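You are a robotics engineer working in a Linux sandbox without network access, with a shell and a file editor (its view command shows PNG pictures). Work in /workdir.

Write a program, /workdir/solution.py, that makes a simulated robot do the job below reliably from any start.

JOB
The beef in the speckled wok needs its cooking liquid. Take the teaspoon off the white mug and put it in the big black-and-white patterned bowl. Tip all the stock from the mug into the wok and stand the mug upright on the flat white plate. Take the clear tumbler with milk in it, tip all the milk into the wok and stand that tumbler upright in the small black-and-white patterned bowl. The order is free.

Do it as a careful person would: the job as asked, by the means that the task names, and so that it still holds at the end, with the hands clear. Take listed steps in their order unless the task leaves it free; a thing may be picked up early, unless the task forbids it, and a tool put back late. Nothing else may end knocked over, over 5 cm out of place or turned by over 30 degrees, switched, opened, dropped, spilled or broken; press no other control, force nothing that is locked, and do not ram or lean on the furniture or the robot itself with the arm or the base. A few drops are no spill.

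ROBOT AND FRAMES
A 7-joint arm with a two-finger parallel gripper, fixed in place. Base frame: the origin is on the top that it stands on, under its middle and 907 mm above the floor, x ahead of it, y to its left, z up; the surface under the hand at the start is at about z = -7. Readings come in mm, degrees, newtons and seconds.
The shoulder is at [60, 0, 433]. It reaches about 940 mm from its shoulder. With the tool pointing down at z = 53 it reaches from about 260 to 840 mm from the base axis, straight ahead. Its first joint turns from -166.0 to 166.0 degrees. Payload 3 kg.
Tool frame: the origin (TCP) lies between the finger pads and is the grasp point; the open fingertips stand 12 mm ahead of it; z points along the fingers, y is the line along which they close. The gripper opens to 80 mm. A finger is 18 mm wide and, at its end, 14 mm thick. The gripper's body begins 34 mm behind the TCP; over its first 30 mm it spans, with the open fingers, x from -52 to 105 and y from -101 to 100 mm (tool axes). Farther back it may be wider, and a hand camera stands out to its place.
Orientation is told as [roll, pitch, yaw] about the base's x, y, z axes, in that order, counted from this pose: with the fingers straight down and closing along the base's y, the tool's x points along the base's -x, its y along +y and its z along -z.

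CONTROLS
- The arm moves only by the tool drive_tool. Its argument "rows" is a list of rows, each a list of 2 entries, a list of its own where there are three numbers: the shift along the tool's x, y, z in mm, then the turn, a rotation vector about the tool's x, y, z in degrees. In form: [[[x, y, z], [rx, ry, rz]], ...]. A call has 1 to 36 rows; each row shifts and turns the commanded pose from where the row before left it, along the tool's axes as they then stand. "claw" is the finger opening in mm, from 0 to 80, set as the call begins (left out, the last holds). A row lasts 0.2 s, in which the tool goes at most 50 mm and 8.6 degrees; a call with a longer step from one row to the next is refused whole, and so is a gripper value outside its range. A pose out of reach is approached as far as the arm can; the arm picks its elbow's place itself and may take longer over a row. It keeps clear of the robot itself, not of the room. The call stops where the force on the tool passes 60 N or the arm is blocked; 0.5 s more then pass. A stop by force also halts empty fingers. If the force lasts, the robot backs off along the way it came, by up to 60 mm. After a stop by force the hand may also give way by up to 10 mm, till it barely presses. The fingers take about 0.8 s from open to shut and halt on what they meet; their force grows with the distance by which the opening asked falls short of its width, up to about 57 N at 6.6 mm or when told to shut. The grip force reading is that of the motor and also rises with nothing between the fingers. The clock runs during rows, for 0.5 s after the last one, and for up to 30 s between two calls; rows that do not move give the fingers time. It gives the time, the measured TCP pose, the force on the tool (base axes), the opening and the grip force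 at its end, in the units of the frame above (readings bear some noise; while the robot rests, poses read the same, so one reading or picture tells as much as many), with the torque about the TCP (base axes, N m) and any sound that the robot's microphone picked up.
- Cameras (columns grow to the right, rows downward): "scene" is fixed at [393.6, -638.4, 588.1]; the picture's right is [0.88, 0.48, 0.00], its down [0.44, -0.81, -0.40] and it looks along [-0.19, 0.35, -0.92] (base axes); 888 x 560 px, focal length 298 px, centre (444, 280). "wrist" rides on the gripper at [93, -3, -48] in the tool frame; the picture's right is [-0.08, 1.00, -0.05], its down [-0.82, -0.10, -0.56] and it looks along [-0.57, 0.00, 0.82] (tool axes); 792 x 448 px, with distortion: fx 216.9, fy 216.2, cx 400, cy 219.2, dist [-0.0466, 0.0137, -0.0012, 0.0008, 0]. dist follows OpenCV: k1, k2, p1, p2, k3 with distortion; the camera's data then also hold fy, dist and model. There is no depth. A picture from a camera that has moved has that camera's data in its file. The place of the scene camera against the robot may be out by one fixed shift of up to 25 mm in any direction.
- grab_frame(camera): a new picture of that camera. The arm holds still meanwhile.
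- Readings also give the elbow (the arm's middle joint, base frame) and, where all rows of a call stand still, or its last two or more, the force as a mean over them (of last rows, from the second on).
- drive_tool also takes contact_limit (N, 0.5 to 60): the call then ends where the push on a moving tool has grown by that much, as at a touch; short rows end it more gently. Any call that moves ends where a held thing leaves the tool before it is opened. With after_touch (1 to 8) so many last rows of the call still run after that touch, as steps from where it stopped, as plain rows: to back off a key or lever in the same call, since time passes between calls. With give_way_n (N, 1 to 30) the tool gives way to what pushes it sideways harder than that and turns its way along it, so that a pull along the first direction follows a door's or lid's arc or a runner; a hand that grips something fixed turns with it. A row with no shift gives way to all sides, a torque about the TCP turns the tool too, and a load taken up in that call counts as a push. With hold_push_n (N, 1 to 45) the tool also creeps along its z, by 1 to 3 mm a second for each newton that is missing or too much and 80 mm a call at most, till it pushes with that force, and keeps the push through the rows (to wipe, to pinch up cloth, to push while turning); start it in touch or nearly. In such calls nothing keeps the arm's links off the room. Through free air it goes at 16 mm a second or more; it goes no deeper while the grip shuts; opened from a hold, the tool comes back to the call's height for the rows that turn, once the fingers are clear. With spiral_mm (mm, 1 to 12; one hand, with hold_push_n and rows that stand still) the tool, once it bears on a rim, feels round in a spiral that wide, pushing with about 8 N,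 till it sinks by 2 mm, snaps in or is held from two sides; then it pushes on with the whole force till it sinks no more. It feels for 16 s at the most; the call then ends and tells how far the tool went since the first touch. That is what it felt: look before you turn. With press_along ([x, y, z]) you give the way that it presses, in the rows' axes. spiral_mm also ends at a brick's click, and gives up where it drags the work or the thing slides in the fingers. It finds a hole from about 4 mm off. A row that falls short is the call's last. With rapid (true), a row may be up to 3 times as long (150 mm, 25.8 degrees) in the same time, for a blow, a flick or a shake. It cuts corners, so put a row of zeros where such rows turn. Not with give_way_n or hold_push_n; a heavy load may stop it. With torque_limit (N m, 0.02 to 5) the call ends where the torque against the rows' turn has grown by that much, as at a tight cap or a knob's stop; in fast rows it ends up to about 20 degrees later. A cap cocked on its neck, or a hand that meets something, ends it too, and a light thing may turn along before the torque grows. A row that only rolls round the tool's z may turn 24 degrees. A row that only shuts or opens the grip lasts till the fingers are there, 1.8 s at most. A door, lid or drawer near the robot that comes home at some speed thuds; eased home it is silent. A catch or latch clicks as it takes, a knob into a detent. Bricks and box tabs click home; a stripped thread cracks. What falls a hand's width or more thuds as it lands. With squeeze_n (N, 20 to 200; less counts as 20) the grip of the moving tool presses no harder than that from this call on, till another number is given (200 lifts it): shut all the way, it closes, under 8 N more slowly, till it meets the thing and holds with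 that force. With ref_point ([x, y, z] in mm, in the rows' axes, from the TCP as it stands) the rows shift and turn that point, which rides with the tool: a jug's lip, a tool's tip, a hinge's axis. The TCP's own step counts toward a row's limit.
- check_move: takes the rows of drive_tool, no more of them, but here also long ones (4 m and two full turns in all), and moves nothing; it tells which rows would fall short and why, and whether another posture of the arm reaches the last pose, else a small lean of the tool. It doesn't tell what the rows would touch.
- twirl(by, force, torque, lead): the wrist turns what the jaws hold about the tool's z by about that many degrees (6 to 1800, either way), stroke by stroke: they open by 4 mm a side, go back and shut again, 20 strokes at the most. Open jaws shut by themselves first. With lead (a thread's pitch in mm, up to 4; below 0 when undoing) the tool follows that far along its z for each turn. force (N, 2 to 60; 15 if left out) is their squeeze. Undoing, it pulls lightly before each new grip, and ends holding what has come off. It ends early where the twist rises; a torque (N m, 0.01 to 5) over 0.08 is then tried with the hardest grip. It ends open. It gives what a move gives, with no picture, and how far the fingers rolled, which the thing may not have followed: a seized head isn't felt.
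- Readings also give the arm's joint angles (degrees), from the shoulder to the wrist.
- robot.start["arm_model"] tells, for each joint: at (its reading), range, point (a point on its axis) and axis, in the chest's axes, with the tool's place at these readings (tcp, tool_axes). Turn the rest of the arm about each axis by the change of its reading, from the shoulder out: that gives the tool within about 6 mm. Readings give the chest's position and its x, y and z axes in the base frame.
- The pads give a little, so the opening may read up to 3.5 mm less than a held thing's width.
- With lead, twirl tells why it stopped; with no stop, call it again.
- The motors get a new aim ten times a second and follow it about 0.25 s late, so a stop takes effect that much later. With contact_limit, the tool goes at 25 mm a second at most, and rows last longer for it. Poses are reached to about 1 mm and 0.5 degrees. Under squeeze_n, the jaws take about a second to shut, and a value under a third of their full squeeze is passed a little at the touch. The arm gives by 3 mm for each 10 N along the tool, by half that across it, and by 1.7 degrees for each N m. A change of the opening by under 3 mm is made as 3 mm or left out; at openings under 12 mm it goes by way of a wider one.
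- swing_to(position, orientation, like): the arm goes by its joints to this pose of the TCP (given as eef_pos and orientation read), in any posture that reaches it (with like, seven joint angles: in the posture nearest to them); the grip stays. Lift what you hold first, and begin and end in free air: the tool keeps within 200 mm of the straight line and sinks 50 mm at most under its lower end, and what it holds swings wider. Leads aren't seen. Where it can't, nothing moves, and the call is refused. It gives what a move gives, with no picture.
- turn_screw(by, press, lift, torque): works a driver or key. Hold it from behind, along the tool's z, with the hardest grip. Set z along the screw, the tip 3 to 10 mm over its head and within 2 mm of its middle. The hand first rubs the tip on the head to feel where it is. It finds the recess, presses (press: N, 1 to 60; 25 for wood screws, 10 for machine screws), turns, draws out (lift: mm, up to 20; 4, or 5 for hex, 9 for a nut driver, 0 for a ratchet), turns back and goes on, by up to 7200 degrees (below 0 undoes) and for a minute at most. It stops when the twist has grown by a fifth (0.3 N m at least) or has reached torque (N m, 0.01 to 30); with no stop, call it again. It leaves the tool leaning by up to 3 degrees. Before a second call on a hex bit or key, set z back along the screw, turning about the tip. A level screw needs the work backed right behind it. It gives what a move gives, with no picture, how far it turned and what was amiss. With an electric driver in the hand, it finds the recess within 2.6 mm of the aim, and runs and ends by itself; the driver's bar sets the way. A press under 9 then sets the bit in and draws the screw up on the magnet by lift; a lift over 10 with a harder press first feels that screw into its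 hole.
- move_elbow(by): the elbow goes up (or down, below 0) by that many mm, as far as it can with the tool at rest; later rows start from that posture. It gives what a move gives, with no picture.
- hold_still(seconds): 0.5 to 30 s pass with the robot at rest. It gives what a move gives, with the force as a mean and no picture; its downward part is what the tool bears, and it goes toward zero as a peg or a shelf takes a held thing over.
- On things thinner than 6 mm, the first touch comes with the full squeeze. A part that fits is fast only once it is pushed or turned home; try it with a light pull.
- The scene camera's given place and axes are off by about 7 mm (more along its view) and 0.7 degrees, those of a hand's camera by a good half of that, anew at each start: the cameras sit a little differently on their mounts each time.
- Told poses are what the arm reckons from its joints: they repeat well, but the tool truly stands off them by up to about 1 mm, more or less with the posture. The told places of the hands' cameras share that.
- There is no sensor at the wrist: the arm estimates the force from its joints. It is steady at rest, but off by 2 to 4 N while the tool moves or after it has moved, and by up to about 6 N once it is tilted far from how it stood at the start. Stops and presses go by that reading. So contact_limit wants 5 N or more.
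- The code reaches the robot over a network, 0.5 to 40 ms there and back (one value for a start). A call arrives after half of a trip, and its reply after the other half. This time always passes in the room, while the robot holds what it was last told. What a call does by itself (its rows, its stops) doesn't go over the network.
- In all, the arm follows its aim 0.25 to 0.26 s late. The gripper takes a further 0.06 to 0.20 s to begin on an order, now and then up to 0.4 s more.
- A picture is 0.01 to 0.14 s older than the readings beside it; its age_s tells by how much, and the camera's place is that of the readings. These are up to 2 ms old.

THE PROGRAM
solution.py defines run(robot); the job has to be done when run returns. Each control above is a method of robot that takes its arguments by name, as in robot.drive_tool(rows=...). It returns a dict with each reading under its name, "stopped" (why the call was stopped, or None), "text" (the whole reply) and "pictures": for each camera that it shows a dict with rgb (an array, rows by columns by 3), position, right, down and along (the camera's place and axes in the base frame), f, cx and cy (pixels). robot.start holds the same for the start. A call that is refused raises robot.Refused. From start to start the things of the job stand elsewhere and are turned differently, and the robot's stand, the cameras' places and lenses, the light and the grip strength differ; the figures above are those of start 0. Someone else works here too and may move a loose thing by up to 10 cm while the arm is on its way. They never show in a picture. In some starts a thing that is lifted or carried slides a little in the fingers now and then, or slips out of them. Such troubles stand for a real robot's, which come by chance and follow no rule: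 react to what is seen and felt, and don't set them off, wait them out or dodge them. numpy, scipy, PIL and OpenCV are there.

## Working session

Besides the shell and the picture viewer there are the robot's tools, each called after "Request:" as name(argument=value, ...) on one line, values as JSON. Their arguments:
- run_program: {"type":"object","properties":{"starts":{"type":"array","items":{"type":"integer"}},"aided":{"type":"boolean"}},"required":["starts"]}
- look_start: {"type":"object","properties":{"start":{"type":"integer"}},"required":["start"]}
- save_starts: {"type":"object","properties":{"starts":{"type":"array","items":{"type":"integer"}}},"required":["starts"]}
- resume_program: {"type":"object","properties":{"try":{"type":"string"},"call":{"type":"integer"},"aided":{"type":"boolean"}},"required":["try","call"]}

Start 0 reads:
time: 0.0
eef_pos: [299.4, -312.6, 447.9]
orientation: [0.0, 0.0, 0.0]
wrist_force: [0.0, 0.0, 0.0]
wrist_torque: [0.0, 0.0, 0.0]
opening: 80.1
gripper_force: 0.2
joint angles: [-52.3, -27.9, -0.3, 144.2, -0.1, 63.7, -52.5]
elbow: [14.0, 59.0, 751.1]
chest position: [-0.0, -0.0, 433.0]
chest axes: [[1.0, 0.0003, 0.0], [-0.0003, 1.0, 0.0], [0.0, 0.0, 1.0]]
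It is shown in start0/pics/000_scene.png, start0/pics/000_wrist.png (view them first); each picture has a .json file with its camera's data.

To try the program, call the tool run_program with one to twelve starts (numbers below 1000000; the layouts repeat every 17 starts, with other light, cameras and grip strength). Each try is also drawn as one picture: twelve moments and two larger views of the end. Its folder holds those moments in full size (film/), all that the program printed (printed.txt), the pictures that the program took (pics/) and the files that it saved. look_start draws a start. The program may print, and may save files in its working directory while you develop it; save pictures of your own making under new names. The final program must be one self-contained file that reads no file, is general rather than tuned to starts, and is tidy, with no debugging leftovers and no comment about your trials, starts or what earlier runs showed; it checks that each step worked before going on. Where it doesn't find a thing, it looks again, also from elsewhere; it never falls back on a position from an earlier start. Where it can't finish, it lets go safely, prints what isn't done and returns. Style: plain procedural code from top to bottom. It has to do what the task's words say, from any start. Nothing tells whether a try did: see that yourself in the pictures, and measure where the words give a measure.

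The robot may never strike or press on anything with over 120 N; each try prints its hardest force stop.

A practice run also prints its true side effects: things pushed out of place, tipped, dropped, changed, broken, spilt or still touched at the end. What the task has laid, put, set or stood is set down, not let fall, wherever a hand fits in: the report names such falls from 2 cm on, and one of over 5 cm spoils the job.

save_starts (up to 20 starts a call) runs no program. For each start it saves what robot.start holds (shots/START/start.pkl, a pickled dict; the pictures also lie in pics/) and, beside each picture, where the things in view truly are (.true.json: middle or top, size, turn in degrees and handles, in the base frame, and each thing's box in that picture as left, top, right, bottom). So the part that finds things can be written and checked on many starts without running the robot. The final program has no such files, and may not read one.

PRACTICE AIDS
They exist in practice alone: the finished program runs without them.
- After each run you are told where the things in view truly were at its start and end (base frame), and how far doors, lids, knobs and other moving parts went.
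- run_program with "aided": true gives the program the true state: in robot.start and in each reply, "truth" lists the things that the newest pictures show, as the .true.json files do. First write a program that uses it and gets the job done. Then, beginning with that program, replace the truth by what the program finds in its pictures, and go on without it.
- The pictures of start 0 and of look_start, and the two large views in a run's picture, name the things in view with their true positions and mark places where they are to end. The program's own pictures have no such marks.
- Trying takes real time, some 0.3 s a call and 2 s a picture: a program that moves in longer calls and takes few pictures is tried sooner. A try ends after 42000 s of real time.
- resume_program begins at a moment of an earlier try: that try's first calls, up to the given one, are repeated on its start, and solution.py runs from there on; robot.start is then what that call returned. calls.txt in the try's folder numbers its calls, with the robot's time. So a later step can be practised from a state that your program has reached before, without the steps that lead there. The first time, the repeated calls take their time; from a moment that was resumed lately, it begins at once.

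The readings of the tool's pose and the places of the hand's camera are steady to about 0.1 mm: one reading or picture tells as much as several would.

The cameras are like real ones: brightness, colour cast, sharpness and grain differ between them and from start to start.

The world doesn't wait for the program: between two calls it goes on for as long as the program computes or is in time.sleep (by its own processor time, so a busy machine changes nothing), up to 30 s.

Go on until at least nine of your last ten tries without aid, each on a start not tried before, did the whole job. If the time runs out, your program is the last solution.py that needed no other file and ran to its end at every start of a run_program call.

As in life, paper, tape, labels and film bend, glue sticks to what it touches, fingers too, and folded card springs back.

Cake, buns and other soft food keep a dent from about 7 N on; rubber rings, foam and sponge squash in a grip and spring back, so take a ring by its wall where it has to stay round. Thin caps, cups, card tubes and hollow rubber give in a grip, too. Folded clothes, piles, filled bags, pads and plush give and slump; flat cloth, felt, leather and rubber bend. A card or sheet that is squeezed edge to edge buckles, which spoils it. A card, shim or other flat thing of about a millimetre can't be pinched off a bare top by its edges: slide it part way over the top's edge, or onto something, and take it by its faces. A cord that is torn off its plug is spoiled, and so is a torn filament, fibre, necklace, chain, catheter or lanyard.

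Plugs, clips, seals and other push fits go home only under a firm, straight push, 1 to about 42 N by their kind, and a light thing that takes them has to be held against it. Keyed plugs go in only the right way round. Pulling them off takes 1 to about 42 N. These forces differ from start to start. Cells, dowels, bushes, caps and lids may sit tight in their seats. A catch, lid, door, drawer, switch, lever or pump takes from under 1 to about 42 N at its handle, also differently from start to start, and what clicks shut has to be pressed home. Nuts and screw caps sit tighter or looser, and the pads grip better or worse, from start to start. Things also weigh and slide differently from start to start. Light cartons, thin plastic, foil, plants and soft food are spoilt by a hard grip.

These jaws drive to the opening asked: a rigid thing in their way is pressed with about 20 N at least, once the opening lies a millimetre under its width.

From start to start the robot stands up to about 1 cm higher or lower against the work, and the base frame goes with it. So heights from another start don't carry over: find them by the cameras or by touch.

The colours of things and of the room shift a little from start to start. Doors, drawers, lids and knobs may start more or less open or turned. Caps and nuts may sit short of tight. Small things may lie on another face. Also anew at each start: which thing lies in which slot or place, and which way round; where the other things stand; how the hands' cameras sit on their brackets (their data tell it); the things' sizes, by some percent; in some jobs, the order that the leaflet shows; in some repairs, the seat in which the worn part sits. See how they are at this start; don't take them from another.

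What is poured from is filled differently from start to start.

```bash
cd /workdir && ls -laR . | head -50 && cat start0/pics/*.json; nproc; free -g; python3 -c "import cv2, numpy, scipy; print(cv2.__version__, numpy.__version__, scipy.__version__)"; python3 --version; pip list 2>/dev/null
```

```text
.:
total 16
drwxr-xr-x  4 agent agent 4096 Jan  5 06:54 .
drwxr-xr-x 22 root  root  4096 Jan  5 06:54 ..
drwxr-xr-x  2 agent agent 4096 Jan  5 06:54 pics
drwxr-xr-x  3 agent agent 4096 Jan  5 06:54 start0

./pics:
total 8
drwxr-xr-x 2 agent agent 4096 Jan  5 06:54 .
drwxr-xr-x 4 agent agent 4096 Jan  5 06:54 ..

./start0:
total 12
drwxr-xr-x 3 agent agent 4096 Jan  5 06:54 .
drwxr-xr-x 4 agent agent 4096 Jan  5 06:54 ..
drwxr-xr-x 2 agent agent 4096 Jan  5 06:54 pics

./start0/pics:
total 1048
drwxr-xr-x 2 agent agent   4096 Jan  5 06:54 .
drwxr-xr-x 3 agent agent   4096 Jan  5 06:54 ..
-rw-r--r-- 1 agent agent    195 Jan  1  1970 000_scene.json
-rw-r--r-- 1 agent agent 594526 Jan  1  1970 000_scene.png
-rw-r--r-- 1 agent agent    275 Jan  1  1970 000_wrist.json
-rw-r--r-- 1 agent agent 458570 Jan  1  1970 000_wrist.png
{"position": [393.6, -638.4, 588.1], "right": [0.8779, 0.4789, 0.0], "down": [0.4394, -0.8054, -0.3979], "along": [-0.1905, 0.3493, -0.9174], "f": 297.6, "cx": 444.0, "cy": 280.0, "age_s": 0.089}{"position": [205.9, -315.0, 496.5], "right": [0.0839, 0.9952, 0.0516], "down": [0.8198, -0.0984, 0.5641], "along": [0.5664, -0.005, -0.8241], "f": 216.9, "cx": 400.0, "cy": 219.2, "fy": 216.2, "dist": [-0.0466, 0.0137, -0.0012, 0.0008, 0], "model": "radial", "age_s": 0.047}2
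               total        used        free      shared  buff/cache   available
Mem:               3           0           3           0           0           3
Swap:              0           0           0
4.12.0 2.3.5 1.16.1
Python 3.13.15
```

View /workdir/start0/pics/000_scene.png

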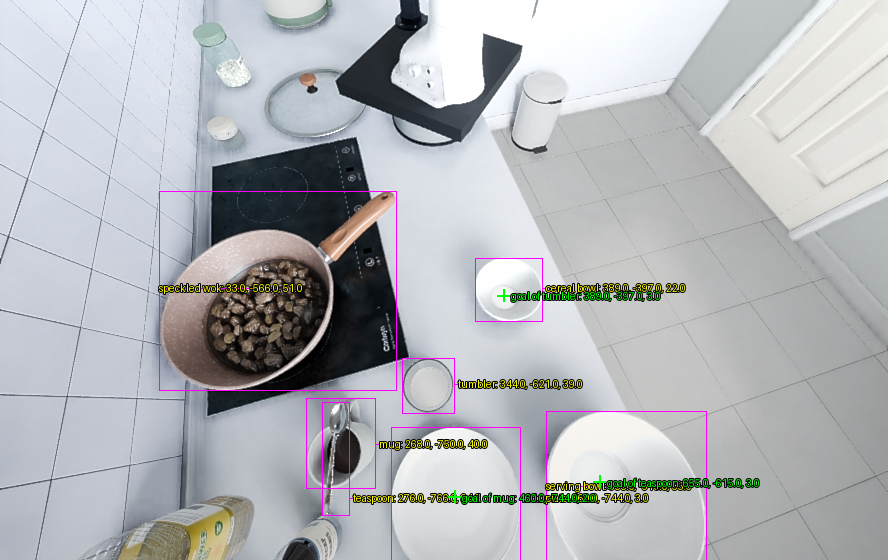

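View /workdir/start0/pics/000_wrist.png

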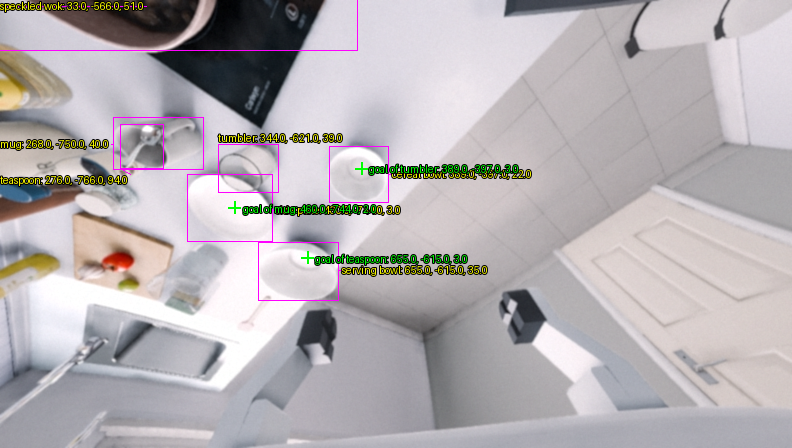

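Request:
save_starts(starts=[0,1,2,3,4,5,6,7,8,9,10,11,12,13,14,15,16,17,18,19])

```text
shots/0: start.pkl, pics/000_scene.true.json, pics/000_wrist.true.json
shots/1: start.pkl, pics/000_scene.true.json, pics/000_wrist.true.json
shots/2: start.pkl, pics/000_scene.true.json, pics/000_wrist.true.json
shots/3: start.pkl, pics/000_scene.true.json, pics/000_wrist.true.json
shots/4: start.pkl, pics/000_scene.true.json, pics/000_wrist.true.json
shots/5: start.pkl, pics/000_scene.true.json, pics/000_wrist.true.json
shots/6: start.pkl, pics/000_scene.true.json, pics/000_wrist.true.json
shots/7: start.pkl, pics/000_scene.true.json, pics/000_wrist.true.json
shots/8: start.pkl, pics/000_scene.true.json, pics/000_wrist.true.json
shots/9: start.pkl, pics/000_scene.true.json, pics/000_wrist.true.json
shots/10: start.pkl, pics/000_scene.true.json, pics/000_wrist.true.json
shots/11: start.pkl, pics/000_scene.true.json, pics/000_wrist.true.json
shots/12: start.pkl, pics/000_scene.true.json, pics/000_wrist.true.json
shots/13: start.pkl, pics/000_scene.true.json, pics/000_wrist.true.json
shots/14: start.pkl, pics/000_scene.true.json, pics/000_wrist.true.json
shots/15: start.pkl, pics/000_scene.true.json, pics/000_wrist.true.json
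shots/16: start.pkl, pics/000_scene.true.json, pics/000_wrist.true.json
shots/17: start.pkl, pics/000_scene.true.json, pics/000_wrist.true.json
shots/18: start.pkl, pics/000_scene.true.json, pics/000_wrist.true.json
shots/19: start.pkl, pics/000_scene.true.json, pics/000_wrist.true.json
```

```bash
cd /workdir && ls -R shots/0 && cat shots/0/pics/000_scene.true.json && python3 -c "
import pickle
d=pickle.load(open('shots/0/start.pkl','rb'))
for k,v in d.items():
    if k=='pictures':
        for c,p in v.items(): print(c,{a:(b if a!='rgb' else (b.shape,b.dtype)) for a,b in p.items()})
    else: print(k,v)
"; python3 -c "import torch" ; python3 -c "import sklearn"; python3 -c "import matplotlib"; python3 -c "import numba"; which gcc g++ cc clang
```

```text
shots/0:
pics
start.pkl

shots/0/pics:
000_scene.json
000_scene.png
000_scene.true.json
000_wrist.json
000_wrist.png
000_wrist.true.json
{"time_s": 0.0, "things": [{"name": "teaspoon", "centre": [276.0, -766.0, 94.0], "size": [140.0, 29.0, 14.0], "yaw": 115.0, "tilt": 3, "foot_top_z": [85.0, 103.0], "handles": [[284.0, -784.0, 93.0]], "box": [322, 402, 349, 515]}, {"name": "serving bowl", "centre": [655.0, -615.0, 35.0], "size": [212.0, 209.0, 85.0], "yaw": 143.0, "tilt": 0, "foot_top_z": [-7.0, 78.0], "box": [546, 411, 706, 560]}, {"name": "mug", "centre": [268.0, -750.0, 40.0], "size": [116.0, 78.0, 95.0], "yaw": 115.0, "tilt": 0, "foot_top_z": [-7.0, 88.0], "handles": [[245.0, -701.0, 48.0]], "box": [306, 398, 375, 488]}, {"name": "speckled wok", "centre": [33.0, -566.0, 51.0], "size": [469.0, 288.0, 106.0], "yaw": 72.0, "tilt": 0, "foot_top_z": [-2.0, 104.0], "handles": [[78.0, -431.0, 83.0]], "box": [159, 191, 396, 390]}, {"name": "side plate", "centre": [460.0, -744.0, 3.0], "size": [200.0, 197.0, 20.0], "yaw":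 126.0, "tilt": 0, "foot_top_z": [-7.0, 13.0], "box": [391, 427, 520, 560]}, {"name": "tumbler", "centre": [344.0, -621.0, 39.0], "size": [80.0, 78.0, 92.0], "yaw": 131.0, "tilt": 0, "foot_top_z": [-7.0, 85.0], "box": [402, 358, 454, 413]}, {"name": "cereal bowl", "centre": [389.0, -397.0, 22.0], "size": [128.0, 126.0, 58.0], "yaw": 136.0, "tilt": 0, "foot_top_z": [-7.0, 51.0], "box": [475, 258, 542, 321]}]}stopped None
text time: 0.0
eef_pos: [299.4, -312.6, 447.9]
orientation: [0.0, 0.0, 0.0]
wrist_force: [0.0, 0.0, 0.0]
wrist_torque: [0.0, 0.0, 0.0]
opening: 80.1
gripper_force: 0.2
joint angles: [-52.3, -27.9, -0.3, 144.2, -0.1, 63.7, -52.5]
elbow: [14.0, 59.0, 751.1]
chest position: [-0.0, -0.0, 433.0]
chest axes: [[1.0, 0.0003, 0.0], [-0.0003, 1.0, 0.0], [0.0, 0.0, 1.0]]
time 0.0
eef_pos [299.4, -312.6, 447.9]
orientation [0.0, 0.0, 0.0]
wrist_force [0.0, 0.0, 0.0]
wrist_torque [0.0, 0.0, 0.0]
opening 80.1
gripper_force 0.2
joint angles [-52.3, -27.9, -0.3, 144.2, -0.1, 63.7, -52.5]
elbow [14.0, 59.0, 751.1]
chest position [-0.0, -0.0, 433.0]
chest axes [[1.0, 0.0003, 0.0], [-0.0003, 1.0, 0.0], [0.0, 0.0, 1.0]]
scene {'position': array([ 393.6, -638.4,  588.1]), 'right': array([0.8779, 0.4789, 0.    ]), 'down': array([ 0.4394, -0.8054, -0.3979]), 'along': array([-0.1905,  0.3493, -0.9174]), 'f': 297.6, 'cx': 444.0, 'cy': 280.0, 'age_s': 0.089, 'rgb': ((560, 888, 3), dtype('uint8'))}
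wrist {'position': array([ 205.9, -315. ,  496.5]), 'right': array([0.0839, 0.9952, 0.0516]), 'down': array([ 0.8198, -0.0984,  0.5641]), 'along': array([ 0.5664, -0.005 , -0.8241]), 'f': 216.9, 'cx': 400.0, 'cy': 219.2, 'fy': 216.2, 'dist': array([-0.0466,  0.0137, -0.0012,  0.0008,  0.    ]), 'model': 'radial', 'age_s': 0.047, 'rgb': ((448, 792, 3), dtype('uint8'))}
arm_model {'at': [-52.31, -27.92, -0.26, 144.21, -0.14, 63.7, -52.46], 'range': [[-164.0, 164.0], [-99.0, 99.0], [-164.0, 164.0], [6.0, 174.0], [-164.0, 164.0], [-33.0, 179.0], [-209.0, 119.0]], 'point': [[60.0, 0.0, 0.0], [60.0, 0.0, 0.0], [-30.5, 117.1, 279.2], [13.8, 59.2, 317.9], [245.6, -243.0, 221.8], [245.6, -243.0, 221.8], [299.2, -312.8, 114.8]], 'axis': [[0.0, 0.0, 1.0], [0.7913, 0.6114, 0.0], [-0.2863, 0.3706, 0.8836], [0.7937, 0.6083, 0.0021], [0.5461, -0.7111, -0.4429], [0.7931, 0.6091, 0.0], [0.0001, -0.0002, -1.0]], 'slides': [False, False, False, False, False, False, False], 'tcp': [299.2, -312.8, 14.8], 'tool_axes': [[-1.0, 0.0002, -0.0001], [0.0002, 1.0, -0.0002], [0.0001, -0.0002, -1.0]]}Traceback (most recent call last):
  File "<string>", line 1, in <module>
    import torch
ModuleNotFoundError: No module named 'torch'
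Traceback (most recent call last):
  File "<string>", line 1, in <module>
    import sklearn
ModuleNotFoundError: No module named 'sklearn'
Traceback (most recent call last):
  File "<string>", line 1, in <module>
    import matplotlib
ModuleNotFoundError: No module named 'matplotlib'
Traceback (most recent call last):
  File "<string>", line 1, in <module>
    import numba
ModuleNotFoundError: No module named 'numba'
which: no gcc in (/usr/local/sbin:/usr/local/bin:/usr/sbin:/usr/bin:/sbin:/bin)
which: no g++ in (/usr/local/sbin:/usr/local/bin:/usr/sbin:/usr/bin:/sbin:/bin)
which: no cc in (/usr/local/sbin:/usr/local/bin:/usr/sbin:/usr/bin:/sbin:/bin)
which: no clang in (/usr/local/sbin:/usr/local/bin:/usr/sbin:/usr/bin:/sbin:/bin)
```

```bash
cd /workdir && mkdir -p dev && cat > dev/show.py <<'E'
import json,pickle,cv2,numpy as np,sys
for s in range(20):
    d=pickle.load(open(f'shots/{s}/start.pkl','rb'))
    print('==',s,d['eef_pos'],d['orientation'],d['joint angles'],d['pictures']['scene']['position'],d['pictures']['scene']['along'],d['pictures']['scene']['f'],d['chest position'])
    T={}
    for c in ['wrist','scene']:
        for t in json.load(open(f'shots/{s}/pics/000_{c}.true.json'))['things']: T[t['name']]=t
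    for n in sorted(T):
        t=T[n];print('  ',n.ljust(13),t['centre'],t['size'],t['yaw'],t['tilt'],t['foot_top_z'],t.get('handles'))
for k in range(5):
    ims=[]
    for s in range(k*4,k*4+4):
        d=pickle.load(open(f'shots/{s}/start.pkl','rb'))
        im=d['pictures']['scene']['rgb'][:,:,::-1].copy()
        cv2.putText(im,str(s),(10,30),0,1,(0,0,255),2)
        ims.append(im)
    cv2.imwrite(f'dev/sc{k}.png',np.vstack([np.hstack(ims[:2]),np.hstack(ims[2:])]))
E
python3 dev/show.py
```

```text
== 0 [299.4, -312.6, 447.9] [0.0, 0.0, 0.0] [-52.3, -27.9, -0.3, 144.2, -0.1, 63.7, -52.5] [ 393.6 -638.4  588.1] [-0.1905  0.3493 -0.9174] 297.6 [-0.0, -0.0, 433.0]
   cereal bowl   [389.0, -397.0, 22.0] [128.0, 126.0, 58.0] 136.0 0 [-7.0, 51.0] None
   mug           [268.0, -750.0, 40.0] [116.0, 78.0, 95.0] 115.0 0 [-7.0, 88.0] [[245.0, -701.0, 48.0]]
   serving bowl  [655.0, -615.0, 35.0] [212.0, 209.0, 85.0] 143.0 0 [-7.0, 78.0] None
   side plate    [460.0, -744.0, 3.0] [200.0, 197.0, 20.0] 126.0 0 [-7.0, 13.0] None
   speckled wok  [33.0, -566.0, 51.0] [469.0, 288.0, 106.0] 72.0 0 [-2.0, 104.0] [[78.0, -431.0, 83.0]]
   teaspoon      [276.0, -766.0, 94.0] [140.0, 29.0, 14.0] 115.0 3 [85.0, 103.0] [[284.0, -784.0, 93.0]]
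   tumbler       [344.0, -621.0, 39.0] [80.0, 78.0, 92.0] 131.0 0 [-7.0, 85.0] None
== 1 [346.2, 368.9, 413.6] [0.0, 0.0, 0.1] [26.3, -13.9, 24.9, 135.3, 6.9, 57.5, 46.7] [ 70.6 485.1 595.5] [ 0.6232 -0.4489 -0.6404] 424.4 [-0.1, 0.1, 433.0]
   cereal bowl   [419.0, 344.0, 20.0] [128.0, 126.0, 58.0] -32.0 0 [-9.0, 49.0] None
   mug           [774.0, 159.0, 38.0] [116.0, 78.0, 95.0] -135.0 0 [-9.0, 86.0] [[736.0, 122.0, 46.0]]
   serving bowl  [696.0, 582.0, 33.0] [212.0, 209.0, 85.0] 101.0 0 [-9.0, 76.0] None
   side plate    [814.0, 349.0, 1.0] [200.0, 197.0, 20.0] -121.0 0 [-9.0, 11.0] None
   speckled wok  [585.0, -29.0, 49.0] [469.0, 288.0, 106.0] 168.0 0 [-4.0, 102.0] [[445.0, 0.0, 81.0]]
   teaspoon      [787.0, 172.0, 92.0] [140.0, 29.0, 14.0] -135.0 3 [83.0, 101.0] [[800.0, 186.0, 91.0]]
   tumbler       [649.0, 251.0, 37.0] [80.0, 78.0, 92.0] -139.0 0 [-9.0, 83.0] None
== 2 [214.0, -321.8, 390.4] [0.0, 0.0, 0.0] [-62.1, -31.6, -2.3, 155.8, -1.5, 55.7, -63.3] [ 395.5 -497.   585.8] [-0.1367  0.0903 -0.9865] 297.6 [-0.1, 0.2, 433.0]
   cereal bowl   [508.0, -316.0, 22.0] [128.0, 126.0, 58.0] -165.0 0 [-7.0, 51.0] NoneTraceback (most recent call last):
  File "/workdir/dev/show.py", line 9, in <module>
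    t=T[n];print('  ',n.ljust(13),t['centre'],t['size'],t['yaw'],t['tilt'],t['foot_top_z'],t.get('handles'))
                                              ~^^^^^^^^
KeyError: 'size'
```

View /workdir/dev/sc0.png

```text
The path /workdir/dev/sc0.png does not exist. Please provide a valid path.
```

View /workdir/dev/sc1.png

```text
The path /workdir/dev/sc1.png does not exist. Please provide a valid path.
```

```bash
cd /workdir && sed -i "s/t=T\[n\];print(.*/t=T[n];print('  ',n.ljust(13),*[v for k,v in t.items() if k not in('name','box')])/" dev/show.py && python3 dev/show.py | tail -n +17; cat shots/2/pics/000_scene.true.json
```

```text
== 2 [214.0, -321.8, 390.4] [0.0, 0.0, 0.0] [-62.1, -31.6, -2.3, 155.8, -1.5, 55.7, -63.3] [ 395.5 -497.   585.8] [-0.1367  0.0903 -0.9865] 297.6 [-0.1, 0.2, 433.0]
   cereal bowl   [508.0, -316.0, 22.0] [128.0, 126.0, 58.0] -165.0 0 [-7.0, 51.0]
   left zone key [144.0, -425.0, -2.0] [[144.0, -425.0, -1.0]] slides [0.0, 0.0, -1.0] -0.0 [0.0, 2.0]
   minus key     [69.0, -366.0, -2.0] [[69.0, -366.0, -1.0]] slides [0.0, 0.0, -1.0] -0.0 [0.0, 2.0]
   mug           [349.0, -705.0, 40.0] [116.0, 78.0, 95.0] 153.0 0 [-7.0, 88.0] [[301.0, -680.0, 48.0]]
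   plus key      [30.0, -335.0, -2.0] [[30.0, -335.0, -1.0]] slides [0.0, 0.0, -1.0] -0.0 [0.0, 2.0]
   serving bowl  [722.0, -552.0, 35.0] [212.0, 209.0, 85.0] 134.0 0 [-7.0, 78.0]
   side plate    [520.0, -672.0, 3.0] [200.0, 197.0, 20.0] 153.0 0 [-7.0, 13.0]
   speckled wok  [99.0, -556.0, 51.0] [469.0, 288.0, 106.0] 97.0 0 [-2.0, 104.0] [[81.0, -414.0, 83.0]]
   teaspoon      [365.0, -713.0, 94.0] [140.0, 29.0, 14.0] 153.0 1 [85.0, 102.0] [[382.0, -722.0, 93.0]]
   tumbler       [404.0, -546.0, 39.0] [80.0, 78.0, 92.0] 147.0 0 [-7.0, 85.0]
== 3 [459.4, 146.2, 364.1] [0.0, 0.0, 0.0] [17.5, -15.9, 2.6, 146.7, 0.9, 49.2, 19.5] [ 56.2 625.1 600.4] [ 0.1848 -0.7517 -0.633 ] 399.5 [-0.0, -0.0, 433.2]
   cereal bowl   [602.0, 72.0, 24.0] [128.0, 126.0, 58.0] 101.0 0 [-4.0, 53.0]
   mug           [732.0, -373.0, 43.0] [116.0, 78.0, 95.0] 174.0 0 [-4.0, 91.0] [[679.0, -368.0, 51.0]]
   serving bowl  [877.0, 68.0, 38.0] [212.0, 209.0, 85.0] 117.0 0 [-4.0, 81.0]
   side plate    [888.0, -215.0, 6.0] [200.0, 197.0, 20.0] -174.0 0 [-4.0, 16.0]
   speckled wok  [458.0, -359.0, 54.0] [469.0, 288.0, 106.0] 117.0 0 [1.0, 107.0] [[392.0, -232.0, 86.0]]
   teaspoon      [750.0, -375.0, 96.0] [140.0, 29.0, 14.0] 174.0 3 [88.0, 105.0] [[769.0, -377.0, 96.0]]
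   tumbler       [688.0, -220.0, 42.0] [80.0, 78.0, 92.0] 164.0 0 [-4.0, 88.0]
== 4 [44.6, -483.1, 340.4] [0.0, 0.0, 0.0] [-2.3, -50.3, -82.5, 133.3, -55.0, 68.6, -53.1] [ 393.3 -637.9  590.9] [-0.2018  0.367  -0.9081] 314.2 [-0.1, 0.3, 432.9]
   beef chunk    [17.0, -566.0, 17.0] [20.0, 15.0, 21.0] -157.0 65 [3.0, 30.0]
   cereal bowl   [488.0, -408.0, 24.0] [128.0, 126.0, 58.0] 82.0 0 [-5.0, 53.0]
   garlic slice  [26.0, -586.0, 28.0] [22.0, 13.0, 3.0] 68.0 8 [24.0, 31.0]
   mug           [287.0, -729.0, 43.0] [116.0, 78.0, 95.0] 125.0 0 [-5.0, 90.0] [[256.0, -685.0, 51.0]]
   serving bowl  [691.0, -572.0, 38.0] [212.0, 209.0, 85.0] -51.0 0 [-5.0, 80.0]
   shallot slice [34.0, -565.0, 28.0] [18.0, 9.0, 3.0] -169.0 3 [26.0, 30.0]
   side plate    [490.0, -700.0, 5.0] [200.0, 197.0, 20.0] 144.0 0 [-5.0, 15.0]
   speckled wok  [75.0, -543.0, 53.0] [469.0, 288.0, 106.0] 82.0 0 [0.0, 106.0] [[95.0, -402.0, 86.0]]
   teaspoon      [297.0, -744.0, 96.0] [140.0, 29.0, 14.0] 125.0 3 [87.0, 105.0] [[308.0, -760.0, 95.0]]
   tumbler       [386.0, -560.0, 41.0] [80.0, 78.0, 92.0] 149.0 0 [-5.0, 87.0]
== 5 [158.9, -435.9, 373.2] [0.0, 0.0, 0.1] [-79.5, -12.9, 2.3, 142.2, 0.7, 50.8, -77.8] [ 385.9 -634.7  594.1] [-0.426   0.4607 -0.7786] 297.6 [0.0, -0.1, 433.1]
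   beef chunk    [126.0, -593.0, 17.0] [23.0, 16.0, 23.0] 129.0 14 [4.0, 31.0]
   cereal bowl   [480.0, -361.0, 23.0] [128.0, 126.0, 58.0] 92.0 0 [-6.0, 52.0]
   garlic slice  [75.0, -566.0, 26.0] [23.0, 10.0, 3.0] -179.0 6 [24.0, 29.0]
   left zone key [146.0, -461.0, -1.0] [[146.0, -461.0, 1.0]] slides [0.0, 0.0, -1.0] -0.0 [0.0, 2.0]
   minus key     [74.0, -399.0, -1.0] [[74.0, -399.0, 1.0]] slides [0.0, 0.0, -1.0] -0.0 [0.0, 2.0]
   mug           [305.0, -766.0, 42.0] [116.0, 78.0, 95.0] 130.0 0 [-6.0, 89.0] [[270.0, -726.0, 50.0]]
   serving bowl  [735.0, -593.0, 37.0] [212.0, 209.0, 85.0] 136.0 0 [-6.0, 79.0]
   shallot slice [45.0, -571.0, 27.0] [18.0, 9.0, 3.0] 180.0 3 [25.0, 29.0]
   side plate    [507.0, -751.0, 4.0] [200.0, 197.0, 20.0] 135.0 0 [-6.0, 14.0]
   speckled wok  [90.0, -557.0, 52.0] [469.0, 288.0, 106.0] 71.0 0 [-1.0, 105.0] [[137.0, -422.0, 84.0]]
   teaspoon      [317.0, -780.0, 95.0] [140.0, 29.0, 14.0] 130.0 3 [86.0, 104.0] [[329.0, -795.0, 94.0]]
   tumbler       [380.0, -620.0, 40.0] [80.0, 78.0, 92.0] 137.0 0 [-6.0, 86.0]
== 6 [484.0, 35.6, 424.3] [0.0, 0.0, 0.0] [2.2, -20.7, 2.5, 141.6, 1.0, 59.1, 4.0] [241.  481.8 602. ] [ 0.6344 -0.5479 -0.5453] 419.0 [-0.0, -0.1, 433.1]
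   cereal bowl   [540.0, 52.0, 23.0] [128.0, 126.0, 58.0] -7.0 0 [-6.0, 52.0]
   mug           [710.0, -387.0, 42.0] [116.0, 78.0, 95.0] -174.0 0 [-6.0, 89.0] [[657.0, -393.0, 50.0]]
   serving bowl  [832.0, -19.0, 37.0] [212.0, 209.0, 85.0] -2.0 0 [-6.0, 79.0]
   side plate    [886.0, -237.0, 4.0] [200.0, 197.0, 20.0] 179.0 0 [-6.0, 14.0]
   speckled wok  [428.0, -392.0, 52.0] [469.0, 288.0, 106.0] 118.0 0 [-1.0, 105.0] [[361.0, -266.0, 85.0]]
   teaspoon      [728.0, -385.0, 95.0] [140.0, 29.0, 14.0] -174.0 3 [86.0, 104.0] [[748.0, -383.0, 94.0]]
   tumbler       [683.0, -228.0, 40.0] [80.0, 78.0, 92.0] 169.0 0 [-6.0, 86.0]
== 7 [405.1, -266.0, 381.4] [0.0, 0.1, 0.0] [-64.0, -17.3, 25.9, 143.4, 9.3, 52.7, -44.7] [398.4 620.5 602.3] [-0.0499 -0.891  -0.4512] 439.2 [-0.1, -0.1, 433.0]
   beef chunk    [507.0, -405.0, 15.0] [23.0, 16.0, 23.0] -171.0 14 [1.0, 28.0]
   cereal bowl   [697.0, -5.0, 20.0] [128.0, 126.0, 58.0] 76.0 0 [-9.0, 49.0]
   garlic slice  [458.0, -435.0, 24.0] [21.0, 9.0, 3.0] -118.0 6 [21.0, 26.0]
   left zone key [417.0, -287.0, -4.0] [[417.0, -287.0, -2.0]] slides [0.0, 0.0, -1.0] -0.0 [0.0, 2.0]
   minus key     [322.0, -278.0, -4.0] [[322.0, -278.0, -2.0]] slides [0.0, 0.0, -1.0] -0.0 [0.0, 2.0]
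   mug           [735.0, -413.0, 39.0] [116.0, 78.0, 95.0] -174.0 0 [-9.0, 86.0] [[682.0, -419.0, 47.0]]
   plus key      [273.0, -273.0, -4.0] [[273.0, -273.0, -2.0]] slides [0.0, 0.0, -1.0] -0.0 [0.0, 2.0]
   serving bowl  [946.0, -61.0, 34.0] [212.0, 209.0, 85.0] -125.0 0 [-9.0, 76.0]
   shallot slice [448.0, -464.0, 24.0] [18.0, 9.0, 3.0] -120.0 3 [22.0, 26.0]
   side plate    [864.0, -282.0, 1.0] [200.0, 197.0, 20.0] 166.0 0 [-9.0, 11.0]
   speckled wok  [458.0, -419.0, 49.0] [469.0, 288.0, 106.0] 131.0 0 [-4.0, 103.0] [[364.0, -311.0, 82.0]]
   teaspoon      [753.0, -411.0, 92.0] [140.0, 29.0, 14.0] -174.0 3 [83.0, 101.0] [[773.0, -409.0, 92.0]]
   tumbler       [694.0, -250.0, 37.0] [80.0, 78.0, 92.0] 160.0 0 [-9.0, 83.0]
== 8 [522.0, 108.4, 370.9] [0.0, 0.0, 0.0] [-28.9, -10.8, 41.5, 137.3, 9.2, 51.2, 6.3] [243.6 480.2 605.7] [ 0.7092 -0.5988 -0.372 ] 303.6 [-0.1, -0.1, 433.1]
   cereal bowl   [473.0, 34.0, 21.0] [128.0, 126.0, 58.0] 171.0 0 [-8.0, 50.0]
   mug           [715.0, -315.0, 40.0] [116.0, 78.0, 95.0] -168.0 0 [-8.0, 87.0] [[662.0, -325.0, 48.0]]
   serving bowl  [904.0, 43.0, 35.0] [212.0, 209.0, 85.0] -82.0 0 [-8.0, 77.0]
   side plate    [837.0, -177.0, 2.0] [200.0, 197.0, 20.0] -163.0 0 [-8.0, 12.0]
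   speckled wok  [415.0, -336.0, 50.0] [469.0, 288.0, 106.0] 122.0 0 [-3.0, 103.0] [[339.0, -214.0, 83.0]]
   teaspoon      [732.0, -311.0, 93.0] [140.0, 29.0, 14.0] -168.0 3 [84.0, 102.0] [[751.0, -307.0, 93.0]]
   tumbler       [679.0, -162.0, 38.0] [80.0, 78.0, 92.0] 173.0 0 [-8.0, 84.0]
== 9 [159.8, -438.5, 423.8] [0.0, -0.1, 0.0] [-78.6, -16.3, 1.3, 137.5, 0.5, 58.8, -77.6] [ 396.5 -642.1  587.7] [-0.1056  0.2394 -0.9652] 297.6 [0.0, 0.0, 433.0]
   beef chunk    [163.0, -610.0, 20.0] [20.0, 16.0, 10.0] -158.0 45 [9.0, 31.0]
   cereal bowl   [445.0, -406.0, 23.0] [128.0, 126.0, 58.0] -125.0 0 [-6.0, 52.0]
   garlic slice  [75.0, -572.0, 26.0] [21.0, 9.0, 3.0] -170.0 6 [24.0, 28.0]
   left zone key [125.0, -448.0, -1.0] [[125.0, -448.0, 0.0]] slides [0.0, 0.0, -1.0] -0.0 [0.0, 2.0]
   mug           [291.0, -715.0, 41.0] [116.0, 78.0, 95.0] 133.0 0 [-6.0, 89.0] [[254.0, -676.0, 49.0]]
   serving bowl  [693.0, -614.0, 36.0] [212.0, 209.0, 85.0] 141.0 0 [-6.0, 79.0]
   shallot slice [45.0, -582.0, 27.0] [18.0, 9.0, 3.0] -172.0 3 [25.0, 29.0]
   side plate    [484.0, -748.0, 4.0] [200.0, 197.0, 20.0] 148.0 0 [-6.0, 14.0]
   speckled wok  [88.0, -562.0, 52.0] [469.0, 288.0, 106.0] 79.0 0 [-1.0, 105.0] [[115.0, -422.0, 84.0]]
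   teaspoon      [303.0, -729.0, 95.0] [140.0, 29.0, 14.0] 133.0 3 [86.0, 104.0] [[317.0, -743.0, 94.0]]
   tumbler       [382.0, -617.0, 40.0] [80.0, 78.0, 92.0] 135.0 0 [-6.0, 86.0]
== 10 [270.8, 383.2, 464.2] [0.1, 0.0, 0.0] [5.4, -32.6, 48.6, 134.3, 25.5, 70.4, 40.1] [233.9 629.9 596.1] [ 0.419  -0.6076 -0.6748] 350.7 [-0.0, -0.1, 432.8]
   cereal bowl   [510.0, 525.0, 22.0] [128.0, 126.0, 58.0] -72.0 0 [-7.0, 50.0]
   mug           [752.0, 203.0, 40.0] [116.0, 78.0, 95.0] -148.0 0 [-7.0, 88.0] [[706.0, 175.0, 48.0]]
   serving bowl  [676.0, 638.0, 35.0] [212.0, 209.0, 85.0] -149.0 0 [-7.0, 78.0]
   side plate    [764.0, 428.0, 3.0] [200.0, 197.0, 20.0] -135.0 0 [-7.0, 13.0]
   speckled wok  [590.0, 5.0, 51.0] [469.0, 288.0, 106.0] 176.0 0 [-2.0, 104.0] [[447.0, 15.0, 83.0]]
   teaspoon      [767.0, 213.0, 94.0] [140.0, 29.0, 14.0] -148.0 1 [85.0, 102.0] [[784.0, 223.0, 93.0]]
   tumbler       [634.0, 308.0, 39.0] [80.0, 78.0, 92.0] -148.0 0 [-7.0, 85.0]
== 11 [476.1, -91.0, 428.5] [0.0, 0.0, -0.1] [-10.1, -20.9, -2.1, 141.1, -0.9, 59.7, -11.5] [ 45.2 621.9 599.7] [-0.1438 -0.8477 -0.5107] 340.9 [0.1, -0.3, 433.0]
   cereal bowl   [499.0, -384.0, 20.0] [128.0, 126.0, 58.0] 50.0 0 [-9.0, 49.0]
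   mug           [336.0, -712.0, 38.0] [116.0, 78.0, 95.0] 137.0 0 [-9.0, 86.0] [[297.0, -676.0, 46.0]]
   serving bowl  [727.0, -528.0, 33.0] [212.0, 209.0, 85.0] -135.0 0 [-9.0, 76.0]
   side plate    [549.0, -704.0, 1.0] [200.0, 197.0, 20.0] 143.0 0 [-9.0, 11.0]
   speckled wok  [82.0, -552.0, 49.0] [469.0, 288.0, 106.0] 83.0 0 [-4.0, 102.0] [[100.0, -410.0, 81.0]]
   teaspoon      [349.0, -725.0, 92.0] [140.0, 29.0, 14.0] 136.0 3 [83.0, 101.0] [[363.0, -738.0, 91.0]]
   tumbler       [417.0, -591.0, 37.0] [80.0, 78.0, 92.0] 154.0 0 [-9.0, 83.0]
== 12 [355.1, -206.3, 430.6] [0.0, 0.0, 0.0] [-23.7, -34.3, -10.4, 151.1, -6.6, 62.8, -29.3] [407.1 627.4 755.3] [ 0.2142 -0.6821 -0.6992] 417.3 [-0.1, -0.1, 433.0]
   cereal bowl   [715.0, -101.0, 22.0] [128.0, 126.0, 58.0] 64.0 0 [-7.0, 51.0]
   left zone key [376.0, -305.0, -2.0] [[376.0, -305.0, -1.0]] slides [0.0, 0.0, -1.0] -0.0 [0.0, 2.0]
   minus key     [282.0, -295.0, -2.0] [[282.0, -295.0, -1.0]] slides [0.0, 0.0, -1.0] -0.0 [0.0, 2.0]
   mug           [671.0, -439.0, 40.0] [116.0, 78.0, 95.0] 157.0 0 [-7.0, 88.0] [[621.0, -419.0, 48.0]]
   serving bowl  [928.0, -83.0, 35.0] [212.0, 209.0, 85.0] 68.0 0 [-7.0, 78.0]
   side plate    [832.0, -328.0, 3.0] [200.0, 197.0, 20.0] -170.0 0 [-7.0, 13.0]
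   speckled wok  [386.0, -458.0, 51.0] [469.0, 288.0, 106.0] 143.0 0 [-2.0, 104.0] [[272.0, -372.0, 83.0]]
   teaspoon      [688.0, -446.0, 94.0] [140.0, 29.0, 14.0] 157.0 3 [85.0, 103.0] [[706.0, -454.0, 93.0]]
   tumbler       [642.0, -274.0, 39.0] [80.0, 78.0, 92.0] 168.0 0 [-7.0, 85.0]
== 13 [435.4, -324.6, 377.0] [0.0, 0.0, 0.0] [-40.8, -5.0, -0.1, 133.0, 0.0, 52.0, -40.8] [209.7 619.7 616.7] [-0.3102 -0.9132 -0.2642] 443.4 [-0.0, -0.1, 432.9]
   cereal bowl   [458.0, -434.0, 29.0] [128.0, 126.0, 58.0] 119.0 0 [0.0, 57.0]
   mug           [246.0, -785.0, 47.0] [116.0, 78.0, 95.0] 153.0 0 [0.0, 95.0] [[198.0, -761.0, 55.0]]
   serving bowl  [686.0, -640.0, 42.0] [212.0, 209.0, 85.0] 133.0 0 [0.0, 85.0]
   side plate    [449.0, -758.0, 10.0] [200.0, 197.0, 20.0] 140.0 0 [0.0, 20.0]
   speckled wok  [33.0, -575.0, 58.0] [469.0, 288.0, 106.0] 78.0 0 [5.0, 111.0] [[63.0, -435.0, 90.0]]
   teaspoon      [262.0, -794.0, 101.0] [140.0, 29.0, 14.0] 153.0 3 [92.0, 109.0] [[279.0, -802.0, 100.0]]
   tumbler       [345.0, -631.0, 46.0] [80.0, 78.0, 92.0] 144.0 0 [0.0, 92.0]
== 14 [102.3, -319.9, 408.6] [0.0, 0.0, 0.0] [-81.2, -40.4, -1.3, 159.0, -1.0, 61.4, -81.7] [403.2 620.7 763.7] [ 0.0979 -0.8818 -0.4613] 411.0 [0.0, 0.1, 432.8]
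   cereal bowl   [550.0, -50.0, 22.0] [128.0, 126.0, 58.0] -82.0 0 [-7.0, 51.0]
   cooker hood light button [154.0, -151.0, 754.0] [[154.0, -149.0, 754.0]] slides [-0.12, -0.99, 0.0] -0.0 [0.0, 2.0]
   cooker hood low fan button [104.0, -145.0, 754.0] [[104.0, -144.0, 754.0]] slides [-0.12, -0.99, 0.0] -0.0 [0.0, 2.0]
   hob power key [15.0, -264.0, -2.0] [[15.0, -264.0, 0.0]] slides [0.0, 0.0, -1.0] -0.0 [0.0, 2.0]
   minus key     [253.0, -292.0, -2.0] [[253.0, -292.0, 0.0]] slides [0.0, 0.0, -1.0] -0.0 [0.0, 2.0]
   mug           [628.0, -459.0, 41.0] [116.0, 78.0, 95.0] -168.0 0 [-7.0, 88.0] [[576.0, -470.0, 49.0]]
   plus key      [203.0, -286.0, -2.0] [[203.0, -286.0, 0.0]] slides [0.0, 0.0, -1.0] -0.0 [0.0, 2.0]
   right zone key [109.0, -275.0, -2.0] [[109.0, -275.0, 0.0]] slides [0.0, 0.0, -1.0] -0.0 [0.0, 2.0]
   serving bowl  [944.0, -101.0, 36.0] [212.0, 209.0, 85.0] 155.0 0 [-7.0, 78.0]
   side plate    [815.0, -318.0, 3.0] [200.0, 197.0, 20.0] 166.0 0 [-7.0, 13.0]
   speckled wok  [366.0, -447.0, 51.0] [469.0, 288.0, 106.0] 122.0 0 [-2.0, 104.0] [[290.0, -326.0, 84.0]]
   teaspoon      [646.0, -455.0, 94.0] [140.0, 29.0, 14.0] -168.0 3 [85.0, 103.0] [[665.0, -451.0, 93.0]]
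   tumbler       [615.0, -310.0, 39.0] [80.0, 78.0, 92.0] 179.0 0 [-7.0, 85.0]
== 15 [406.2, -83.5, 440.5] [0.0, 0.0, 0.0] [-3.3, -35.5, -9.4, 150.6, -6.0, 64.7, -8.3] [228.6 474.5 763.6] [ 0.258  -0.7665 -0.5881] 434.8 [0.0, -0.1, 432.9]
   cereal bowl   [673.0, 2.0, 26.0] [128.0, 126.0, 58.0] -139.0 0 [-3.0, 55.0]
   mug           [667.0, -421.0, 45.0] [116.0, 78.0, 95.0] 174.0 0 [-3.0, 92.0] [[614.0, -415.0, 53.0]]
   serving bowl  [913.0, -70.0, 40.0] [212.0, 209.0, 85.0] 156.0 0 [-3.0, 82.0]
   side plate    [841.0, -301.0, 7.0] [200.0, 197.0, 20.0] 179.0 0 [-3.0, 17.0]
   speckled wok  [409.0, -404.0, 55.0] [469.0, 288.0, 106.0] 118.0 0 [2.0, 108.0] [[342.0, -278.0, 88.0]]
   teaspoon      [685.0, -423.0, 98.0] [140.0, 29.0, 14.0] 174.0 3 [89.0, 107.0] [[705.0, -425.0, 98.0]]
   tumbler       [644.0, -265.0, 43.0] [80.0, 78.0, 92.0] 160.0 0 [-3.0, 89.0]
== 16 [330.8, -425.0, 415.5] [0.0, 0.0, 0.0] [-56.5, -6.4, -1.0, 128.4, -0.1, 58.0, -57.4] [203.7 622.2 614.9] [-0.4937 -0.8365 -0.2378] 346.9 [0.1, -0.0, 433.0]
   cereal bowl   [448.0, -348.0, 26.0] [128.0, 126.0, 58.0] -34.0 0 [-3.0, 55.0]
   mug           [300.0, -763.0, 45.0] [116.0, 78.0, 95.0] 133.0 0 [-3.0, 92.0] [[263.0, -724.0, 53.0]]
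   serving bowl  [713.0, -593.0, 40.0] [212.0, 209.0, 85.0] 136.0 0 [-3.0, 82.0]
   side plate    [502.0, -722.0, 7.0] [200.0, 197.0, 20.0] 156.0 0 [-3.0, 17.0]
   speckled wok  [72.0, -573.0, 55.0] [469.0, 288.0, 106.0] 74.0 0 [2.0, 108.0] [[111.0, -436.0, 87.0]]
   teaspoon      [312.0, -777.0, 98.0] [140.0, 29.0, 14.0] 133.0 3 [89.0, 107.0] [[326.0, -791.0, 97.0]]
   tumbler       [401.0, -600.0, 43.0] [80.0, 78.0, 92.0] 144.0 0 [-3.0, 89.0]
== 17 [-44.3, -333.0, 377.6] [0.0, 0.0, 0.0] [-106.5, -32.1, -1.0, 158.2, -0.6, 53.8, -106.9] [ 390.5 -499.2  746.8] [-0.2872  0.0228 -0.9576] 297.6 [-0.2, 0.0, 433.0]
   beef chunk    [-12.0, -561.0, 20.0] [28.0, 21.0, 20.0] 155.0 35 [1.0, 38.0]
   cereal bowl   [389.0, -397.0, 22.0] [128.0, 126.0, 58.0] 136.0 0 [-7.0, 51.0]
   garlic slice  [18.0, -575.0, 25.0] [23.0, 10.0, 4.0] -178.0 6 [22.0, 28.0]
   hob power key [-133.0, -226.0, -2.0] [[-133.0, -226.0, -1.0]] slides [0.0, 0.0, -1.0] -0.0 [0.0, 2.0]
   left zone key [104.0, -463.0, -2.0] [[104.0, -463.0, -1.0]] slides [0.0, 0.0, -1.0] -0.0 [0.0, 2.0]
   minus key     [36.0, -396.0, -2.0] [[36.0, -396.0, -1.0]] slides [0.0, 0.0, -1.0] -0.0 [0.0, 2.0]
   mug           [268.0, -750.0, 40.0] [116.0, 78.0, 95.0] 115.0 0 [-7.0, 88.0] [[245.0, -701.0, 48.0]]
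   plus key      [1.0, -360.0, -2.0] [[1.0, -360.0, -1.0]] slides [0.0, 0.0, -1.0] -0.0 [0.0, 2.0]
   right zone key [-66.0, -293.0, -2.0] [[-66.0, -293.0, -1.0]] slides [0.0, 0.0, -1.0] -0.0 [0.0, 2.0]
   serving bowl  [655.0, -615.0, 35.0] [212.0, 209.0, 85.0] 143.0 0 [-7.0, 78.0]
   shallot slice [-12.0, -581.0, 25.0] [17.0, 9.0, 3.0] -180.0 3 [23.0, 27.0]
   side plate    [460.0, -744.0, 3.0] [200.0, 197.0, 20.0] 126.0 0 [-7.0, 13.0]
   speckled wok  [33.0, -566.0, 51.0] [469.0, 288.0, 106.0] 72.0 0 [-2.0, 104.0] [[78.0, -431.0, 83.0]]
   teaspoon      [276.0, -766.0, 94.0] [140.0, 29.0, 14.0] 115.0 3 [85.0, 103.0] [[284.0, -784.0, 93.0]]
   tumbler       [344.0, -621.0, 39.0] [80.0, 78.0, 92.0] 131.0 0 [-7.0, 85.0]
== 18 [359.0, 255.6, 393.2] [0.0, 0.0, 0.0] [20.9, -25.8, 19.2, 149.6, 10.0, 55.4, 32.6] [ 74.6 492.  596. ] [ 0.7423 -0.2412 -0.6252] 424.0 [0.1, -0.1, 433.0]
   cereal bowl   [419.0, 344.0, 20.0] [128.0, 126.0, 58.0] -32.0 0 [-9.0, 49.0]
   mug           [774.0, 159.0, 38.0] [116.0, 78.0, 95.0] -135.0 0 [-9.0, 86.0] [[736.0, 122.0, 46.0]]
   serving bowl  [697.0, 581.0, 33.0] [212.0, 209.0, 85.0] 101.0 0 [-9.0, 76.0]
   side plate    [814.0, 349.0, 1.0] [200.0, 197.0, 20.0] -121.0 0 [-9.0, 11.0]
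   speckled wok  [585.0, -29.0, 49.0] [469.0, 288.0, 106.0] 168.0 0 [-4.0, 102.0] [[445.0, 0.0, 81.0]]
   teaspoon      [787.0, 172.0, 92.0] [140.0, 29.0, 14.0] -135.0 3 [83.0, 101.0] [[801.0, 185.0, 91.0]]
   tumbler       [649.0, 251.0, 37.0] [80.0, 78.0, 92.0] -139.0 0 [-9.0, 83.0]
== 19 [166.6, -358.6, 375.1] [0.0, 0.0, 0.0] [-73.1, -26.6, -0.4, 154.5, -0.2, 52.1, -73.3] [ 392.4 -637.5  588.8] [-0.2296  0.3768 -0.8974] 297.6 [-0.1, -0.1, 433.0]
   beef chunk    [147.0, -572.0, 16.0] [23.0, 16.0, 23.0] 155.0 14 [3.0, 29.0]
   cereal bowl   [508.0, -316.0, 22.0] [128.0, 126.0, 58.0] -165.0 0 [-7.0, 51.0]
   garlic slice  [89.0, -570.0, 25.0] [23.0, 10.0, 4.0] -152.0 6 [22.0, 28.0]
   left zone key [144.0, -425.0, -2.0] [[144.0, -425.0, -1.0]] slides [0.0, 0.0, -1.0] -0.0 [0.0, 2.0]
   minus key     [69.0, -366.0, -2.0] [[69.0, -366.0, -1.0]] slides [0.0, 0.0, -1.0] -0.0 [0.0, 2.0]
   mug           [349.0, -705.0, 40.0] [116.0, 78.0, 95.0] 153.0 0 [-7.0, 88.0] [[301.0, -680.0, 48.0]]
   plus key      [30.0, -335.0, -2.0] [[30.0, -335.0, -1.0]] slides [0.0, 0.0, -1.0] -0.0 [0.0, 2.0]
   serving bowl  [722.0, -552.0, 35.0] [212.0, 209.0, 85.0] 134.0 0 [-7.0, 78.0]
   shallot slice [53.0, -556.0, 23.0] [20.0, 9.0, 4.0] -160.0 30 [18.0, 28.0]
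   side plate    [520.0, -672.0, 3.0] [200.0, 197.0, 20.0] 153.0 0 [-7.0, 13.0]
   speckled wok  [98.0, -556.0, 51.0] [469.0, 288.0, 106.0] 97.0 0 [-2.0, 104.0] [[81.0, -414.0, 83.0]]
   teaspoon      [365.0, -713.0, 94.0] [140.0, 29.0, 14.0] 153.0 3 [85.0, 103.0] [[382.0, -722.0, 93.0]]
   tumbler       [404.0, -546.0, 39.0] [80.0, 78.0, 92.0] 147.0 0 [-7.0, 85.0]
{"time_s": 0.0, "things": [{"name": "teaspoon", "centre": [365.0, -713.0, 94.0], "size": [140.0, 29.0, 14.0], "yaw": 153.0, "tilt": 1, "foot_top_z": [85.0, 102.0], "handles": [[382.0, -722.0, 93.0]], "box": [302, 353, 321, 448]}, {"name": "serving bowl", "centre": [722.0, -552.0, 35.0], "size": [212.0, 209.0, 85.0], "yaw": 134.0, "tilt": 0, "foot_top_z": [-7.0, 78.0], "box": [461, 468, 609, 560]}, {"name": "mug", "centre": [349.0, -705.0, 40.0], "size": [116.0, 78.0, 95.0], "yaw": 153.0, "tilt": 0, "foot_top_z": [-7.0, 88.0], "handles": [[301.0, -680.0, 48.0]], "box": [289, 347, 357, 426]}, {"name": "speckled wok", "centre": [99.0, -556.0, 51.0], "size": [469.0, 288.0, 106.0], "yaw": 97.0, "tilt": 0, "foot_top_z": [-2.0, 104.0], "handles": [[81.0, -414.0, 83.0]], "box": [190, 122, 428, 328]}, {"name": "side plate", "centre": [520.0, -672.0, 3.0], "size": [200.0, 197.0, 20.0], "yaw": 153.0, "tilt": 0, "foot_top_z": [-7.0, 13.0], "box": [340, 394, 456, 520]}, {"name": "tumbler", "centre": [404.0, -546.0, 39.0], "size": [80.0, 78.0, 92.0], "yaw": 147.0, "tilt": 0, "foot_top_z": [-7.0, 85.0], "box": [396, 333, 446, 385]}, {"name": "cereal bowl", "centre": [508.0, -316.0, 22.0], "size": [128.0, 126.0, 58.0], "yaw": -165.0, "tilt": 0, "foot_top_z": [-7.0, 51.0], "box": [530, 297, 605, 373]}, {"name": "left zone key", "centre": [144.0, -425.0, -2.0], "handles": [[144.0, -425.0, -1.0]], "moves": "slides", "axis": [0.0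, 0.0, -1.0], "now": -0.0, "shut_open": [0.0, 2.0], "box": [401, 206, 411, 216]}, {"name": "minus key", "centre": [69.0, -366.0, -2.0], "handles": [[69.0, -366.0, -1.0]], "moves": "slides", "axis": [0.0, 0.0, -1.0], "now": -0.0, "shut_open": [0.0, 2.0], "box": [406, 163, 416, 173]}, {"name": "plus key", "centre": [30.0, -335.0, -2.0], "handles": [[30.0, -335.0, -1.0]], "moves": "slides", "axis": [0.0, 0.0, -1.0], "now": -0.0, "shut_open": [0.0, 2.0]}]}
```

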